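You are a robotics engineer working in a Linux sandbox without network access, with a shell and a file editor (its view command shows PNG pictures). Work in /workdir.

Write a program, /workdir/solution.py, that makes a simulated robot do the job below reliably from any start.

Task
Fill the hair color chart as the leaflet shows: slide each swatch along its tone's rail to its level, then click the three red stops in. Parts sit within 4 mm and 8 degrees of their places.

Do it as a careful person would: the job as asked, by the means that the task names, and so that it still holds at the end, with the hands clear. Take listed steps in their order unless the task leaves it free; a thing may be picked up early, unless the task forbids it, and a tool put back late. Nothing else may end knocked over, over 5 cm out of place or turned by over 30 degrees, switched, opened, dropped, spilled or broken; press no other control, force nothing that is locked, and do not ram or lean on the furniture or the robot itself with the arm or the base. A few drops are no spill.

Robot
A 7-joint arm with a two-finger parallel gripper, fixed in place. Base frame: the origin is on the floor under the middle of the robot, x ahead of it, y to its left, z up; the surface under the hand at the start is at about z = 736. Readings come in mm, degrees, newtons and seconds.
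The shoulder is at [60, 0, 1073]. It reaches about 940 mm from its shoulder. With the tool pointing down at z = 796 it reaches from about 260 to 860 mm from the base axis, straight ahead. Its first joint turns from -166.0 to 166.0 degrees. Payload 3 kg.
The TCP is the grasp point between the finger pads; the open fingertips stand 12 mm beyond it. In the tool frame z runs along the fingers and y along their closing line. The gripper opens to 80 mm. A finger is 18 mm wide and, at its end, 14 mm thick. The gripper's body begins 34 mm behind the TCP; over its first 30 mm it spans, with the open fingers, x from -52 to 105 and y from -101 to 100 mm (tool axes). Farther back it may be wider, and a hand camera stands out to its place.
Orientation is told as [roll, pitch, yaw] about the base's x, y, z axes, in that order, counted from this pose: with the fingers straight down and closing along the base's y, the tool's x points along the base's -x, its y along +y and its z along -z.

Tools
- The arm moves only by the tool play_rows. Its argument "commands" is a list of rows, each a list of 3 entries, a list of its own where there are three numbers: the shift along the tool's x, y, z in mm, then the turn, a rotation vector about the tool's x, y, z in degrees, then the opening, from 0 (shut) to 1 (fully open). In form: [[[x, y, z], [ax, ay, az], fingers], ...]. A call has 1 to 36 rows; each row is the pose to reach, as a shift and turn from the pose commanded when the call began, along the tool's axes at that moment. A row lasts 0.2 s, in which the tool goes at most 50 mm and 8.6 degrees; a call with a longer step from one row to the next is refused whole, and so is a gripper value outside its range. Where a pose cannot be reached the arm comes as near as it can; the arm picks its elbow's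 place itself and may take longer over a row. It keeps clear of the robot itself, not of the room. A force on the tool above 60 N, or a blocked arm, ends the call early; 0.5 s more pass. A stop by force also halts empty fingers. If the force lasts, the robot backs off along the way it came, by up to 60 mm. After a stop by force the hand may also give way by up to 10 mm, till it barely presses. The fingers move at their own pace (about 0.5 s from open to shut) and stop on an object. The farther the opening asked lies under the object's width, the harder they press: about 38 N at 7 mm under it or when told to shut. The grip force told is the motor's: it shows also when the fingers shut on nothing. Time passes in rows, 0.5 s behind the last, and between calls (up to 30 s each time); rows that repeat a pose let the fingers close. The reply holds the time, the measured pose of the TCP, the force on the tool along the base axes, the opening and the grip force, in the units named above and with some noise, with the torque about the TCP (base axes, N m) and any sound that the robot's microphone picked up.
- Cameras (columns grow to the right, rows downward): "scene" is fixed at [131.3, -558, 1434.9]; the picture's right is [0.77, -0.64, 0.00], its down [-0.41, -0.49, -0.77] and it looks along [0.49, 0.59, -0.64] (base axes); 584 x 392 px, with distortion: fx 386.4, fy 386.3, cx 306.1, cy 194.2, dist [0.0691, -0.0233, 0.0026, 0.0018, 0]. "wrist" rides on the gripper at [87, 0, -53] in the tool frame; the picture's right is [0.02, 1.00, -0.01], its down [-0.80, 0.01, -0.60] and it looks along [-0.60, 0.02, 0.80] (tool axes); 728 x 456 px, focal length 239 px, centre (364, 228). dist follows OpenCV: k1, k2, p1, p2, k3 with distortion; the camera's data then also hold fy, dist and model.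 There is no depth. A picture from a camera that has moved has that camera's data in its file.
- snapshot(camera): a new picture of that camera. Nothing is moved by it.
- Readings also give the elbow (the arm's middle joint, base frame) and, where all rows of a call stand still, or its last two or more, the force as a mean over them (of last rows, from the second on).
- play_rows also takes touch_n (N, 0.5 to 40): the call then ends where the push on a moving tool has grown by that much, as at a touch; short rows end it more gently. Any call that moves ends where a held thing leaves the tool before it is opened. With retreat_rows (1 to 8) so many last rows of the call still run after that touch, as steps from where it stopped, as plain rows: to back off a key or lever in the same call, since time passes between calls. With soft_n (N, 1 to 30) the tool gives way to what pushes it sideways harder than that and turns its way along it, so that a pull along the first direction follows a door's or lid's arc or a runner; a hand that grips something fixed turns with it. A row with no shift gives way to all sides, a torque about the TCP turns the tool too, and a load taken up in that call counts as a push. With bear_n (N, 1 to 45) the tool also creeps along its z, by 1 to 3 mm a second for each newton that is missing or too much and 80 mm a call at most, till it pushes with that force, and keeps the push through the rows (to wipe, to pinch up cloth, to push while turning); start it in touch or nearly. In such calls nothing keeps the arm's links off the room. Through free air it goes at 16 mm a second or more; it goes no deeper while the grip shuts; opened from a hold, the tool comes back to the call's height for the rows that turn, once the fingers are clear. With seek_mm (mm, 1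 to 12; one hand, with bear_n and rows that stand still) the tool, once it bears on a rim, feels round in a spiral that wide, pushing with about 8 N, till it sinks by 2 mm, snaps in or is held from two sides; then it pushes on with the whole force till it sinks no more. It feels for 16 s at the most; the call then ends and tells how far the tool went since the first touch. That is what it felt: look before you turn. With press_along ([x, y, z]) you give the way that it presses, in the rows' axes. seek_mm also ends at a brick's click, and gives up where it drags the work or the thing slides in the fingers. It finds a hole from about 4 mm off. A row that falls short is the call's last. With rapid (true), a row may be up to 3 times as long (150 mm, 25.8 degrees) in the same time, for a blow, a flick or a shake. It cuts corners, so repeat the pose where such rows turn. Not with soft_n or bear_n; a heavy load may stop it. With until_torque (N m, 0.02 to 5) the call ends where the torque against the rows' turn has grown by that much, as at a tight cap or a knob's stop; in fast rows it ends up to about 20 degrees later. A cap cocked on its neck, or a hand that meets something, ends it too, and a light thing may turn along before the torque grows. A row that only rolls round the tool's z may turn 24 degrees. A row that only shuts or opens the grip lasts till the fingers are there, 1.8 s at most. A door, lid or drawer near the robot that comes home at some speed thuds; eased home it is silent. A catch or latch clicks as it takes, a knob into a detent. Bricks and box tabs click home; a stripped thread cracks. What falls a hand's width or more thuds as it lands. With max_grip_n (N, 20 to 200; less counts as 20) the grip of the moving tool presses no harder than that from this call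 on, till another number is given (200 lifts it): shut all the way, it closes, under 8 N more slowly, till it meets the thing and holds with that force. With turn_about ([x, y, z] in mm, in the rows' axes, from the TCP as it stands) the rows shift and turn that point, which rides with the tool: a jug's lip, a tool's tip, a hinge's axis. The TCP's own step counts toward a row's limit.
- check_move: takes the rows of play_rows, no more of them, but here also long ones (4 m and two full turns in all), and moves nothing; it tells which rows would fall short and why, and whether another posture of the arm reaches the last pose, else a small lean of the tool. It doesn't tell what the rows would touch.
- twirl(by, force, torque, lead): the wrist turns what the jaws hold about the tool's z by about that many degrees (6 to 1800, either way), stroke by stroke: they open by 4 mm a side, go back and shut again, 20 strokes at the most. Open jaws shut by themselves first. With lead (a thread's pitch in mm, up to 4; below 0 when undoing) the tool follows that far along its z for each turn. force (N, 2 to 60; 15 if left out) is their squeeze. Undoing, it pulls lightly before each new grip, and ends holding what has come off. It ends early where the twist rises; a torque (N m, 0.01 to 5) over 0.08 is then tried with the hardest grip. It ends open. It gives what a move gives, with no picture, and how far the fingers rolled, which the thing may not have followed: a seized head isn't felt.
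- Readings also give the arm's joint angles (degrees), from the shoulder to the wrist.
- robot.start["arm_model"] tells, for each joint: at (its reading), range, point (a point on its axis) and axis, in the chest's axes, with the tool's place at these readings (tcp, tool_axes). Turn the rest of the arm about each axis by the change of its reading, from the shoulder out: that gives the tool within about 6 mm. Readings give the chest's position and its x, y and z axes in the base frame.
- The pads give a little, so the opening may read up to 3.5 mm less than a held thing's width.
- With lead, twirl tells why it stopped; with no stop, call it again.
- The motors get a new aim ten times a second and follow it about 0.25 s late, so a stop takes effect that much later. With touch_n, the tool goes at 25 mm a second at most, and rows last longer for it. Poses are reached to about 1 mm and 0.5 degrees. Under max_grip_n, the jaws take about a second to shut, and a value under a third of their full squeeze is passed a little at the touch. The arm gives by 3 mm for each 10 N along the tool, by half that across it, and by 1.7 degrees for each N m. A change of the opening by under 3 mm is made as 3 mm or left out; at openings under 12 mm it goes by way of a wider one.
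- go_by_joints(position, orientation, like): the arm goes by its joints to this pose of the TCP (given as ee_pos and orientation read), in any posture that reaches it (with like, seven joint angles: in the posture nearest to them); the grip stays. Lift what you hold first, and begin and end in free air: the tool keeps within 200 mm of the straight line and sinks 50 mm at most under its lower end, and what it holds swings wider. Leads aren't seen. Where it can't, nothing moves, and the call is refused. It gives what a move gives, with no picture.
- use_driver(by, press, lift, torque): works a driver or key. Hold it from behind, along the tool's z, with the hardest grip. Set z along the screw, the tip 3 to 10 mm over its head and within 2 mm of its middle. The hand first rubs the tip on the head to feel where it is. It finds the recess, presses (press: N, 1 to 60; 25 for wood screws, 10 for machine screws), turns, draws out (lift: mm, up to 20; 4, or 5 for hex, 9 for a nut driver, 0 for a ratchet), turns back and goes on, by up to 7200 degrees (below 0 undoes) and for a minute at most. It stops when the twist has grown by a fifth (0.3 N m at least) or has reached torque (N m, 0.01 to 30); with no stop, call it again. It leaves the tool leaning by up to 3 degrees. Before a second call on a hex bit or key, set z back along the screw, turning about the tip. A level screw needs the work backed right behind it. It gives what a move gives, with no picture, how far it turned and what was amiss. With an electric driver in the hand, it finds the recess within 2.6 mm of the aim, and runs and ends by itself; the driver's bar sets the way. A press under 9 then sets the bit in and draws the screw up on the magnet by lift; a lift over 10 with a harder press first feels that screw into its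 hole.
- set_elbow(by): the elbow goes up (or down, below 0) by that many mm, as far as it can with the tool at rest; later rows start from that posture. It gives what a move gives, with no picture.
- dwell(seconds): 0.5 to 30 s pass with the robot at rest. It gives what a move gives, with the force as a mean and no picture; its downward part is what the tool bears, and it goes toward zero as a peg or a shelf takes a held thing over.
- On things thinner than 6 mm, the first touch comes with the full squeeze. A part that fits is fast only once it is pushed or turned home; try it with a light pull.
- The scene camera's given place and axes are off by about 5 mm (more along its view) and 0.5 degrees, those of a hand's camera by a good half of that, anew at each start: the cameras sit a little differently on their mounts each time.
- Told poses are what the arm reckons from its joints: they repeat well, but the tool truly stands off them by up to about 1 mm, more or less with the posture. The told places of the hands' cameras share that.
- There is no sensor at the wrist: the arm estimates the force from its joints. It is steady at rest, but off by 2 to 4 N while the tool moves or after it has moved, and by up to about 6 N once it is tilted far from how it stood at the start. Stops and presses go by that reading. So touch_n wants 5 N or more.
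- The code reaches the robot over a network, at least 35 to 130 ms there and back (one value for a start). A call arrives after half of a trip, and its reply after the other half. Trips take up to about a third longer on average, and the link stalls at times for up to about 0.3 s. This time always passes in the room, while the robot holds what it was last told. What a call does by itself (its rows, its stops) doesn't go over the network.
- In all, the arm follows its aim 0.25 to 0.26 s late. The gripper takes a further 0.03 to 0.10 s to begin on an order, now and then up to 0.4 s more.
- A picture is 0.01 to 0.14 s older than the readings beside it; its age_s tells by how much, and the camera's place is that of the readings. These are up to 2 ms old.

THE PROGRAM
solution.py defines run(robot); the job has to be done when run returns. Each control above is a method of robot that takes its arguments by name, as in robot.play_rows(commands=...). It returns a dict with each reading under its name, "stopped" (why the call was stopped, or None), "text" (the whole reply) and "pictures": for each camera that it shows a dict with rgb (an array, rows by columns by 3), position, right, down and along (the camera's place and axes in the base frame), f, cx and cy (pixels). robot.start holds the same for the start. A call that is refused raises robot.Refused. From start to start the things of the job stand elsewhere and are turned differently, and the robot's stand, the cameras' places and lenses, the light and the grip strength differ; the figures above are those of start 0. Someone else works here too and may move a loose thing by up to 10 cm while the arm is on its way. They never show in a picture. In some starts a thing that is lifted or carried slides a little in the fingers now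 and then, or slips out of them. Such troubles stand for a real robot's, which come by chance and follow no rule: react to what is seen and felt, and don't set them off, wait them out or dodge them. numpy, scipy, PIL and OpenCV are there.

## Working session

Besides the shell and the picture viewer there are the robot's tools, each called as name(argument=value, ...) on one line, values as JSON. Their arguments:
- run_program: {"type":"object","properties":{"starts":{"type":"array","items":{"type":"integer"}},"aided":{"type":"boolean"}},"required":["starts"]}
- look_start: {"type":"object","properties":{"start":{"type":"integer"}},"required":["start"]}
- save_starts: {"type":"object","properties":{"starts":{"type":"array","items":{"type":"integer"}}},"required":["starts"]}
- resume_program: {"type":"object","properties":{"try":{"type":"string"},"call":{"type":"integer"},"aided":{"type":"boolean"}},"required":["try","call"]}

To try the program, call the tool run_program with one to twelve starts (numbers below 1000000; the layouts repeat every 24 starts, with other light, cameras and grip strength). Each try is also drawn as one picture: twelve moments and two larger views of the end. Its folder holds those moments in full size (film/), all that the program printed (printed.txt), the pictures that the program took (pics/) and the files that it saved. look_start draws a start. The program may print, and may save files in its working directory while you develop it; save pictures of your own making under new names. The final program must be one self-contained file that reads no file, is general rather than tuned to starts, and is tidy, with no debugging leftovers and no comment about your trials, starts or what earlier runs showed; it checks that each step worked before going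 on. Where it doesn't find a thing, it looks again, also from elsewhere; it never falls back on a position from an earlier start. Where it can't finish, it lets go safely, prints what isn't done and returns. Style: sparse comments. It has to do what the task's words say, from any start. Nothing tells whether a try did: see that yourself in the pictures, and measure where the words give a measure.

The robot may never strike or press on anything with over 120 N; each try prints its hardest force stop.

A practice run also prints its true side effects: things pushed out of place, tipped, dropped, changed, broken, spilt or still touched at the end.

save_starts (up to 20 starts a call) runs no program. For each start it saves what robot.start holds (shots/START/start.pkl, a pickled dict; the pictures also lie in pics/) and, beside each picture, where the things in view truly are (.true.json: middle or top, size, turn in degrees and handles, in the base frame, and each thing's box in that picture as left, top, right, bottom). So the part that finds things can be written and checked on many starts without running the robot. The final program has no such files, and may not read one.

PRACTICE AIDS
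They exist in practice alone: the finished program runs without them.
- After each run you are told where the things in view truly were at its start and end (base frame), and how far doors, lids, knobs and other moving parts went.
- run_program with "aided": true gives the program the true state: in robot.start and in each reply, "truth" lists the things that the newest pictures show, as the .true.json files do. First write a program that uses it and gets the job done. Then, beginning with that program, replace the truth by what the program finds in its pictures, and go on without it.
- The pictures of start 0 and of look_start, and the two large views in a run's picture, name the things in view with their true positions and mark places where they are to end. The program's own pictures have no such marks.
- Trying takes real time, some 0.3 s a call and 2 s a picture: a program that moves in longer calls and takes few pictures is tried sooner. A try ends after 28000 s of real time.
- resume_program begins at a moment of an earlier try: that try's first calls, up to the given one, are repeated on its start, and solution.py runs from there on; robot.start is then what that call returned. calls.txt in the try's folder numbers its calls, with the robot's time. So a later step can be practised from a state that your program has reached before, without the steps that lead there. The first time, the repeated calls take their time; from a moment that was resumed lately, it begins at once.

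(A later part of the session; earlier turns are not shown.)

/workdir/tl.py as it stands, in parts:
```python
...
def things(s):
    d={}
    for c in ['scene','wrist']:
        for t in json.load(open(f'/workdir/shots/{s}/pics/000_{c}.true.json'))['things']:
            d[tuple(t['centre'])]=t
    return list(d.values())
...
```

```bash
cd /workdir && cat src/50_parts.py src/collect.py dl.py tl.py
```

```text
@dataclass(eq=False)
class Part:
    kind: str
    frame: Frame
    score: float = 0.0


def boxes_of(kind, scale):
    return (STOP_BOXES if kind == STOP else SWATCH_BOXES) * scale


TOP_HALF = (13, 5.4)


@lru_cache(maxsize=None)
def top_labels(pitch, softness):
    """The twelve labels as they look on a swatch's top, each as one row."""
    pictures = [ink(label_glyphs(label, -0.25, 0.1, 9.55), (0, 0), TOP_HALF, pitch) for label in LABELS]
    return standardized(np.array([blur(picture, softness / pitch).ravel() for picture in pictures]))


def label_scores(view, frame, scale, softness=0.5):
    seen = view.sample(view.gray, frame(raster(*TOP_HALF, 0.5) * scale))
    return top_labels(0.5, softness) @ standardized(seen.ravel())


def read_swatch(view, guess, scale, yaws=range(0, 360, 10), slack=4):
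    """Finds and reads a swatch's label near a guess of its frame."""
    field = raster(TOP_HALF[0] + slack, TOP_HALF[1] + slack, 1.0) * scale
    frames = [guess.nudged([0, 0, 0], [0, 0, yaw]) for yaw in yaws]
    seen = np.array([blur(view.sample(view.gray, frame(field)), 0.5) for frame in frames])
    windows = np.lib.stride_tricks.sliding_window_view(seen, raster(*TOP_HALF, 1.0).shape[:2], (1, 2))
    scores = (standardized(windows.reshape(*windows.shape[:3], -1)) @ top_labels(1.0, 0.8).T).max(-1)
    softness = round(float(np.clip(0.7 * view.pixel_size(guess.p), 0.4, 1.0)), 1)
    found = []
    for k in np.argsort(-scores.max((1, 2)))[:2]:
        row, column = np.unravel_index(scores[k].argmax(), scores[k].shape)
        frame = frames[k].nudged(np.array([column - slack, slack - row, 0]) * scale)
        if scores[k].max() > 0.6:
            def mismatch(x):
                return -label_scores(view, slid(frame, x), scale, softness).max()

            frame = slid(frame, descend(mismatch, [0, 0, 0], [0.5, 0.5, 3])[0])
        final = label_scores(view, frame, scale, softness)
        found.append(Part(LABELS[final.argmax()], frame, final.max()))
    return max(found, key=lambda part: part.score)


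def slid(frame, x):
    return frame @ Frame(np.array([x[0], x[1], 0]), yawed(x[2]))


def redness(view, white):
    r, g, b = np.moveaxis(view.rgb / white, -1, 0)
    red = np.minimum(r - 2 * g + b, 1.5 * (r - b)) / (r + g + b + 20)
    return np.clip((red - 0.12) / 0.24, 0, 1).astype(np.float32)


def coverage(view, points, pixels, grown=0.0):
    """How far each pixel lies within the outline of a convex body: from 0 to 1."""
    hull = cv2.convexHull(view.project(points).astype(np.float32))[:, 0]
    sides = unit(np.roll(hull, -1, 0) - hull)
    normals = sides[:, ::-1] * np.float32([1, -1])
    outside = (normals @ pixels.T - (normals * hull).sum(1)[:, None]).max(0)
    return np.clip(0.5 + (grown - outside) / 2, 0, 1)


def pixels_around(view, points, margin):
    region = np.zeros(view.gray.shape, np.uint8)
    view.paint(region, points, 1)
    rows, columns = np.nonzero(cv2.dilate(region, np.ones((2 * margin + 1,) * 2)) * view.clear)
    return np.float32([columns, rows]).T, (rows, columns)


def stop_outline(view, frame, scale, pixels):
    rounding = 1.2
    grown = (rounding - 0.2) * view.focal[0] / max(view.camera.local(frame.p)[2], 20)
    cores = boxes_of(STOP, scale) + [[rounding], [-rounding]]
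    return np.maximum(*[coverage(view, frame(corners(box)), pixels, grown) for box in cores])


def fit_stop(view, red, guess, scale, yaws=(0, 45, 90, 135)):
    """Fits a standing stop's outline to the red in the picture."""
    pixels, where = pixels_around(view, guess(corners([[-19, -19, -26], [19, 19, 0]]) * scale), 3)
    if len(pixels) < 100:
        return Part(STOP, guess)
    seen = standardized(red[where])

    def mismatch(x):
        return -standardized(stop_outline(view, slid(guess, x), scale, pixels)) @ seen

    x, cost = descend(mismatch, min(([0, 0, yaw] for yaw in yaws), key=mismatch), [2, 2, 15], 0.1)
    return Part(STOP, slid(guess, x), -cost)


def peaks(image, floor, spacing, most):
    rows, columns = np.nonzero((image > floor) & (image == ndimage.maximum_filter(image, spacing)))
    order = np.argsort(-image[rows, columns])[:most]
    return rows[order], columns[order]


def spot_parts(view, top, scale, white, wanted):
    """The parts that stand with their tops at this height, at the places that `wanted` accepts."""
    field = Frame(view.camera.p, yawed(heading(view.camera.R[:, 1]))).at_height(top)
    field = field(raster(220, 300, 1.0) + [70, 0, 0])
    shown = cv2.erode(view.sample(view.clear, field), np.ones((13, 13))) > 0.99
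    shown &= wanted(field.reshape(-1, 3)).reshape(shown.shape)
    colours = view.sample(view.rgb, field) / np.float32(white)
    paper = cv2.morphologyEx(colours, cv2.MORPH_CLOSE, np.ones((5, 5)))
    pale = paper.min(2) > 0.72 * paper.max(2)
    strokes = (paper - colours).mean(2) / (paper.mean(2) + 30)
    parts = [read_swatch(view, Frame(p, np.eye(3)), scale)
             for p in field[peaks(blur(strokes * pale * shown, 4), 0.025, 11, 30)]]
    parts = [part for part in parts if part.score > 0.78]
    red = redness(view, white)
    field = field - UP * 15 * scale
    for p in field[peaks(blur(view.sample(red, field), 8) * shown, 0.55, 25, 8)]:
        stop = fit_stop(view, red, Frame(p, np.eye(3)).at_height(top), scale)
        if stop.score > 0.85:
            parts.append(stop)
    return [part for part in parts if view.shows(part.frame(raster(12, 6, 6)))]


def paper_white(view, board, scale):
    """The colour cast of the hand's camera, from the board."""
    points = board(raster(100, 110, 5).reshape(-1, 3) * scale)
    colour = np.median(view.sample(view.rgb, points)[view.sample(view.clear, points) > 0.99], 0)
    return colour / colour.mean()


import pickle, time
def run(robot):
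    arm=Arm(robot); truth=robot.start['truth']; log={'truth':truth}
    t0=time.time()
    score,board,scale=spot_board(View(robot.start['pictures']['scene']),np.array([560,220,TABLE_GUESS+12]),420)
    #,score,board.p,board.yaw,scale,time.time()-t0)
    az=arm.azimuth(board.p)
    arm.fly([arm.viewpoint(board.p,az,290,15)])
    views=[arm.look()]
    score,board,scale=spot_board(views[0],board.p,120)
    #,score,board.p,board.yaw,scale)
    for yaw,dist,pitch in [(0,190,35),(-70,190,5),(0,210,-22),(70,190,5),(140,200,0)]:
        while pitch>0 and not arm.reaches(arm.viewpoint(board.p,az+yaw,dist,pitch),690): pitch-=3
        ok=arm.fly([arm.viewpoint(board.p,az+yaw,dist,pitch)]); views.append(arm.look())
        if not ok: print(ok,arm.tool.p,np.round(arm.posture(arm.tool)),arm.reading['joint angles'])
    t0=time.time()
    fix,board,scale=calibrate(views,board,scale); arm.camera_fix=fix
    table=board.p[2]-12*scale
    print('CAL',fix.round(2),board.p.round(2),round(board.yaw,2),round(scale,4),round(table,2))
    lv=[]
    for side,z in [(14,170),(0,290),(-14,170)]:
        arm.fly([Frame(arm.polar(620,az+side,table+z),yawed(az)@turn([0,-25,0])@FINGERS_DOWN)]); lv.append(arm.look())
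    try: leaf=find_leaflet(lv,board,table); print('LEAF',leaf.frame.p,leaf.frame.yaw,leaf.half_width,leaf.slope)
    except Trouble as e: print('LEAF',e); return
    sv=[]
    for r,azs in [(720,(-36,-12,12,36)),(560,(45,15,-15,-45)),(400,(-40,0,40))]:
        for a in azs:
            arm.fly([upright(arm.polar(r,az+a,table+150),az+a)]); sv.append(arm.look())
    cl=[]
    def block(t):
        return Frame(np.array([*t['centre'][:2],table+26*scale]),yawed(t['yaw'])).nudged([0,21.5*scale*('swatch' in t['name']),0])
    for i,t in sorted(list(enumerate(truth))[1:],key=lambda t:arm.azimuth(block(t[1]).p)):
        f=block(t)
        for yaw in sorted([f.yaw,f.yaw+180],key=lambda y:abs(wrap(y-arm.azimuth(f.p)-20)))+[arm.azimuth(f.p)]:
            g=upright(f.p+UP*55,yaw).nudged([-55*(i%2),0,0])
            if arm.reaches(g,700) and leaf.distance(g(HAND_POINTS)).min()>25: break
        else: continue
        if min(leaf.distance(q(HAND_POINTS)).min() for q in arm.path(arm.aim,g,30))<15: continue
        arm.fly([g]); cl.append((i,arm.look()))
    def pack(v): return dict(rgb=v.rgb.astype(np.uint8),position=v.camera.p,right=v.camera.R[:,0],down=v.camera.R[:,1],along=v.camera.R[:,2],f=v.focal[0],cx=364.,cy=228.,clear=v.clear.astype(bool))
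    log.update(fix=fix,board=(board.p,board.R),scale=scale,table=table,cal=[pack(v) for v in views],leaf=[pack(v) for v in lv],survey=[pack(v) for v in sv],close=[(i,pack(v)) for i,v in cl])
    pickle.dump(log,open('log.pkl','wb'))
from lib import *
import pickle,glob
np.set_printoptions(precision=2,suppress=True,linewidth=170)
def unpack(p):
    v=View(p); v.clear=p['clear'].astype(np.float32); return v
def logs(pat='runs/00[89]_*/log.pkl'):
    for f in sorted(glob.glob(pat)):
        L=pickle.load(open(f,'rb')); L['name']=f.split('/')[1]
        for k in ('cal','leaf','survey'): L[k]=[unpack(p) for p in L[k]]
        L['close']=[(i,unpack(p)) for i,p in L['close']]
        L['board']=Frame(*L['board']); s=L['scale']
        L['parts']={i:('swatch' in t['name'],Frame(np.array([*t['centre'][:2],L['table']+26*s]),yawed(t['yaw'])).nudged([0,21.5*s*('swatch' in t['name']),0])) for i,t in enumerate(L['truth']) if i}
        yield L
def sheet(ims,n,out):
    ims=list(ims)
    while len(ims)%n: ims.append(ims[0]*0)
    cv2.imwrite(out,np.vstack([np.hstack(ims[i:i+n]) for i in range(0,len(ims),n)]).clip(0,255).astype(np.uint8)[:,:,::-1])
import json,pickle,numpy as np,os
def things(s):
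    d={}
    for c in ['scene','wrist']:
        for t in json.load(open(f'/workdir/shots/{s}/pics/000_{c}.true.json'))['things']:
            d[tuple(t['centre'])]=t
    return list(d.values())
def start(s): return pickle.load(open(f'/workdir/shots/{s}/start.pkl','rb'))
def allstarts(): return sorted([int(x) for x in os.listdir('/workdir/shots')],key=lambda s:(s%24,s))
```

View /workdir/start0/pics/000_scene.png

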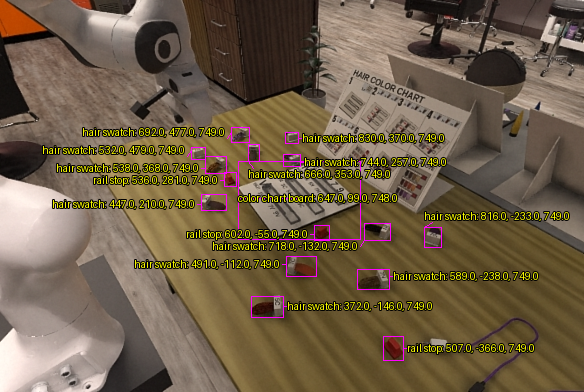

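```bash
cd /workdir && ls runs; ls runs/007_start0 runs/007_start0/pics; cat lay.py | head -60; ls v | head -50; python -c "
from tl import *
for t in things(0): print(t)
"
```

```text
002_start1
004_start0
006_start0
007_start0
008_start23
008_start4
009_start10
009_start16
009_start18
009_start19
009_start2
009_start22
009_start5
009_start7
runs/007_start0:
calls.txt
film
film.png
g0.pkl
g1.pkl
g2.pkl
g3.pkl
g4.pkl
g5.pkl
g6.pkl
g7.pkl
g8.pkl
h0.pkl
h1.pkl
h2.pkl
h3.pkl
h4.pkl
h5.pkl
h6.pkl
h7.pkl
pics
printed.txt
solution.py

runs/007_start0/pics:
000_scene.json
000_scene.png
000_wrist.json
000_wrist.png
006_wrist.json
006_wrist.png
009_wrist.json
009_wrist.png
011_wrist.json
011_wrist.png
013_wrist.json
013_wrist.png
020_wrist.json
020_wrist.png
031_wrist.json
031_wrist.png
039_wrist.json
039_wrist.png
048_wrist.json
048_wrist.png
052_wrist.json
052_wrist.png
061_wrist.json
061_wrist.png
063_wrist.json
063_wrist.png
065_wrist.json
065_wrist.png
068_wrist.json
068_wrist.png
075_wrist.json
075_wrist.png
078_wrist.json
078_wrist.png
088_wrist.json
088_wrist.png
093_wrist.json
093_wrist.png
from tl import *
import cv2
ims=[]
for s in range(24):
    T=things(s); P=start(s)['pictures']['scene']; z=T[0]['foot_top_z'][0]
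    az=np.radians(45) if T[0]['centre'][1]>400 else 0
    F=np.array([[np.cos(az),-np.sin(az),0],[np.sin(az),np.cos(az),0],[0,0,1]])
    k=2.9
    xs=1150-np.arange(310)*k; ys=750-np.arange(470)*k
    X=np.stack(np.broadcast_arrays(xs[:,None],ys[None],z),-1)@F.T
    q=(X-P['position'])@np.array([P['right'],P['down'],P['along']]).T
    uv,_=cv2.projectPoints(q.reshape(-1,3),np.zeros(3),np.zeros(3),np.array([[P['f'],0,P['cx']],[0,P.get('fy',P['f']),P['cy']],[0,0,1]]),P.get('dist',np.zeros(5)))
    uv=uv.reshape(310,470,2).astype(np.float32)
    im=cv2.remap(P['rgb'],uv[...,0],uv[...,1],cv2.INTER_LINEAR)[:,:,::-1].copy()
    cv2.putText(im,str(s),(5,300),0,.8,(0,255,255),2); ims.append(im)
    out=[]
    for t in T[1:]:
        c=np.array(t['centre'][:2]); a=np.radians(t['yaw'])
        if 'swatch' in t['name']: c=c+np.array([-np.sin(a),np.cos(a)])*21.5*t['size'][1]/65
        r=np.hypot(c[0]-60,c[1]); A=np.degrees(np.arctan2(c[1],c[0]-60))
        if r>825: out.append((t['name'][5:7],round(r),round((t['yaw']-A+180)%360-180)))
    print(s,round((T[0]['yaw']-np.degrees(np.arctan2(T[0]['centre'][1],T[0]['centre'][0]-60)))),out)
for k in (0,1):
    cv2.imwrite(f'v/{"ab"[k]}.png',np.vstack([np.hstack(ims[12*k+i:12*k+i+4]) for i in (0,4,8)]))
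a.png
b.png
scene0.png
scene1.png
wrist0.png
wrist1.png
{'name': 'color chart board', 'centre': [647.0, 99.0, 748.0], 'size': [230.0, 260.0, 24.0], 'yaw': -99.0, 'tilt': 0, 'foot_top_z': [736.0, 760.0], 'box': [188, 188, 358, 317]}
{'name': 'hair swatch', 'centre': [718.0, -132.0, 749.0], 'size': [32.0, 65.0, 26.0], 'yaw': -159.0, 'tilt': 0, 'foot_top_z': [736.0, 762.0], 'box': [140, 283, 183, 307]}
{'name': 'hair swatch', 'centre': [447.0, 210.0, 749.0], 'size': [32.0, 65.0, 26.0], 'yaw': 36.0, 'tilt': 0, 'foot_top_z': [736.0, 762.0], 'box': [318, 124, 370, 169]}
{'name': 'hair swatch', 'centre': [830.0, 370.0, 749.0], 'size': [32.0, 65.0, 26.0], 'yaw': 163.0, 'tilt': 0, 'foot_top_z': [736.0, 762.0], 'box': [404, 316, 435, 336]}
{'name': 'hair swatch', 'centre': [666.0, 353.0, 749.0], 'size': [32.0, 65.0, 26.0], 'yaw': -40.0, 'tilt': 0, 'foot_top_z': [736.0, 762.0], 'box': [411, 262, 446, 294]}
{'name': 'hair swatch', 'centre': [372.0, -146.0, 749.0], 'size': [32.0, 65.0, 26.0], 'yaw': -124.0, 'tilt': 0, 'foot_top_z': [736.0, 762.0], 'box': [0, 85, 17, 109]}
{'name': 'hair swatch', 'centre': [816.0, -233.0, 749.0], 'size': [32.0, 65.0, 26.0], 'yaw': 115.0, 'tilt': 0, 'foot_top_z': [736.0, 762.0], 'box': [115, 307, 157, 327]}
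{'name': 'hair swatch', 'centre': [589.0, -238.0, 749.0], 'size': [32.0, 65.0, 26.0], 'yaw': -116.0, 'tilt': 0, 'foot_top_z': [736.0, 762.0], 'box': [33, 219, 77, 261]}
{'name': 'hair swatch', 'centre': [491.0, -112.0, 749.0], 'size': [32.0, 65.0, 26.0], 'yaw': 36.0, 'tilt': 0, 'foot_top_z': [736.0, 762.0], 'box': [74, 157, 125, 196]}
{'name': 'hair swatch', 'centre': [744.0, 257.0, 749.0], 'size': [32.0, 65.0, 26.0], 'yaw': 177.0, 'tilt': 0, 'foot_top_z': [736.0, 762.0], 'box': [354, 292, 388, 314]}
{'name': 'hair swatch', 'centre': [532.0, 479.0, 749.0], 'size': [32.0, 65.0, 26.0], 'yaw': 171.0, 'tilt': 0, 'foot_top_z': [736.0, 762.0], 'box': [502, 198, 550, 228]}
{'name': 'hair swatch', 'centre': [538.0, 368.0, 749.0], 'size': [32.0, 65.0, 26.0], 'yaw': -84.0, 'tilt': 0, 'foot_top_z': [736.0, 762.0], 'box': [438, 194, 466, 239]}
{'name': 'hair swatch', 'centre': [692.0, 477.0, 749.0], 'size': [32.0, 65.0, 26.0], 'yaw': -80.0, 'tilt': 0, 'foot_top_z': [736.0, 762.0], 'box': [479, 271, 503, 301]}
{'name': 'rail stop', 'centre': [507.0, -366.0, 749.0], 'size': [32.0, 22.0, 26.0], 'yaw': 83.0, 'tilt': 0, 'foot_top_z': [736.0, 762.0]}
{'name': 'rail stop', 'centre': [536.0, 281.0, 749.0], 'size': [32.0, 22.0, 26.0], 'yaw': 82.0, 'tilt': 0, 'foot_top_z': [736.0, 762.0], 'box': [380, 204, 405, 225]}
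{'name': 'rail stop', 'centre': [602.0, -55.0, 749.0], 'size': [32.0, 22.0, 26.0], 'yaw': 0.0, 'tilt': 0, 'foot_top_z': [736.0, 762.0], 'box': [165, 235, 192, 259]}
```

```bash
cd /workdir && tail -90 runs/007_start0/solution.py; cat mont.py; python - <<'E'
import cv2,numpy as np,glob
fs=sorted(glob.glob('/workdir/runs/007_start0/pics/*_wrist.png'))[1:]
ims=[cv2.imread(f)[60:400,164:564] for f in fs]
while len(ims)%5: ims.append(ims[0]*0)
cv2.imwrite('/workdir/v/a.png',np.vstack([np.hstack(ims[i:i+5]) for i in range(0,len(ims),5)]))
E
```

```text
import numpy as np, cv2, pickle
from scipy.spatial.transform import Rotation as Rot
R0 = np.diag([-1.0, 1.0, -1.0])
def rpy(r,p,y): return Rot.from_euler('xyz',[r,p,y],degrees=True).as_matrix()@R0
class Arm:
    def __init__(s, robot):
        s.r=robot; s.last=robot.start
        s.p=np.array(s.last['ee_pos']); s.R=rpy(*s.last['orientation']); s.g=min(1,s.last['gripper_width']/80); s.n=0
    def meas(s): return np.array(s.last['ee_pos']), rpy(*s.last['orientation'])
    def rows(s,poses):
        return [[(s.R.T@(p-s.p)).tolist(), Rot.from_matrix(s.R.T@R).as_rotvec(degrees=True).tolist(), float(g)] for p,R,g in poses]
    def move(s,p,R=None,g=None,step=40,hold=0,**kw):
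        p=np.array(p,float); R=s.R if R is None else R; g=s.g if g is None else g
        rv=Rot.from_matrix(s.R.T@R).as_rotvec()
        n=int(max(1,np.ceil(np.linalg.norm(p-s.p)/step),np.ceil(np.degrees(np.linalg.norm(rv))/8)))
        poses=[(s.p+(p-s.p)*i/n, s.R@Rot.from_rotvec(rv*i/n).as_matrix(), g) for i in range(1,n+1)]
        poses+=[poses[-1]]*hold
        for i in range(0,len(poses),36):
            ch=poses[i:i+36]
            s.last=s.r.play_rows(commands=s.rows(ch),**kw)
            s.p,s.R,s.g=ch[-1]
            if s.last['stopped']:
                s.p,s.R=s.meas(); break
        L=s.last
        print('move',p.round(1),'->',L['ee_pos'],L['orientation'],L['ft_force'],L['torque'],L['gripper_width'],L['gripper_force'],L['stopped'],L['joint angles'],list(L['pictures']))
        return s.last
    def snap(s,name,cam='wrist'):
        r=s.r.snapshot(camera=cam)
        pickle.dump(r,open(name+'.pkl','wb'))
        return r
    def cam(s):
        P=s.r.start['pictures']['wrist']; p=np.array(s.r.start['ee_pos']); R=rpy(*s.r.start['orientation'])
        return R.T@(P['position']-p), R.T@np.array([P['right'],P['down'],P['along']]).T
def fr(y): return Rot.from_euler('z',y,degrees=True).as_matrix()
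def run(robot):
    a=Arm(robot)
    F=fr(-98.65); B=np.array([647,99,748.])+F@[-.5,-.1,0]
    def fine(p,R,n=3):
        a.move(p,R)
        for i in range(n):
            q,Q=a.meas()
            a.move(a.p+(p-q),R@Q.T@a.R)
    def rel(d,**k):
        a.move(a.p+d,**k)
        ex={k:v for k,v in a.last.items() if k not in robot.start and 'joints' not in k}
        if ex: print('   ',ex)
    S=np.array([447-23.5*np.sin(np.radians(36)),210+23.5*np.cos(np.radians(36)),762])+fr(36)@[.2,-.8,0]
    Z=np.array([0,0,1.])
    a.move(S+Z*60,rpy(0,0,36.3),g=.35)
    fine(S+Z*20,rpy(0,0,36.3)); a.snap('g0')
    rel(-Z*19,step=7); a.snap('g1')
    rel(0*Z,g=0,hold=4); a.snap('g2')
    rel(Z*70); a.snap('g3')
    P=B+F@[77.6,12,27]
    a.move(P+Z*60,rpy(0,0,-30))
    fine(P+Z*14,rpy(0,0,-98.65)); a.snap('g4')
    for i in range(8): rel(-Z*2)
    a.snap('g5')
    rel(Z*2.3)
    for i in range(4): rel(-F[:,0]*3)
    rel(-F[:,0]*110,step=10); a.snap('g6')
    for i in range(7): rel(-F[:,0]*1.7)
    a.snap('g7')
    rel(F[:,0]*4)
    rel(0*Z,g=.3,hold=3); rel(Z*50); a.snap('g8')
    S=np.array([536,281,762.])+fr(82)@[.7,-.3,0]
    a.move(S+Z*60,rpy(0,0,0),g=.35)
    a.move(S+Z*60,rpy(0,0,82),g=.35)
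    fine(S+Z*20,rpy(0,0,82)); a.snap('h0')
    rel(-Z*22,step=7); a.snap('h1')
    rel(0*Z,g=0,hold=4); a.snap('h2')
    rel(Z*70); a.snap('h3')
    P=B+F@[77.4,12,24]
    a.move(P+Z*50,rpy(0,0,81.35))
    fine(P+Z*14,rpy(0,0,81.35)); a.snap('h4')
    rel(-Z*20,step=2,touch_n=6); print(a.last['text'])
    rel(0*Z,hold=2); a.snap('h5')
    for i in range(8): rel(-Z*2)
    a.snap('h6')
    rel(Z*8)
    rel(0*Z,g=.3,hold=3); rel(Z*50); a.snap('h7')
import sys,pickle,numpy as np,cv2
def load(f):
    if f.endswith('.pkl'):
        r=pickle.load(open(f,'rb')); return list(r['pictures'].values())[-1]['rgb'][:,:,::-1]
    return cv2.imread(f)
out=sys.argv[1]; sc=float(sys.argv[2]); nc=int(sys.argv[3])
ims=[cv2.resize(load(f)[::-1,::-1].copy(),None,fx=sc,fy=sc,interpolation=cv2.INTER_CUBIC) for f in sys.argv[4:]]
while len(ims)%nc: ims.append(ims[0]*0)
cv2.imwrite(out,np.vstack([np.hstack(ims[i:i+nc]) for i in range(0,len(ims),nc)]))
```

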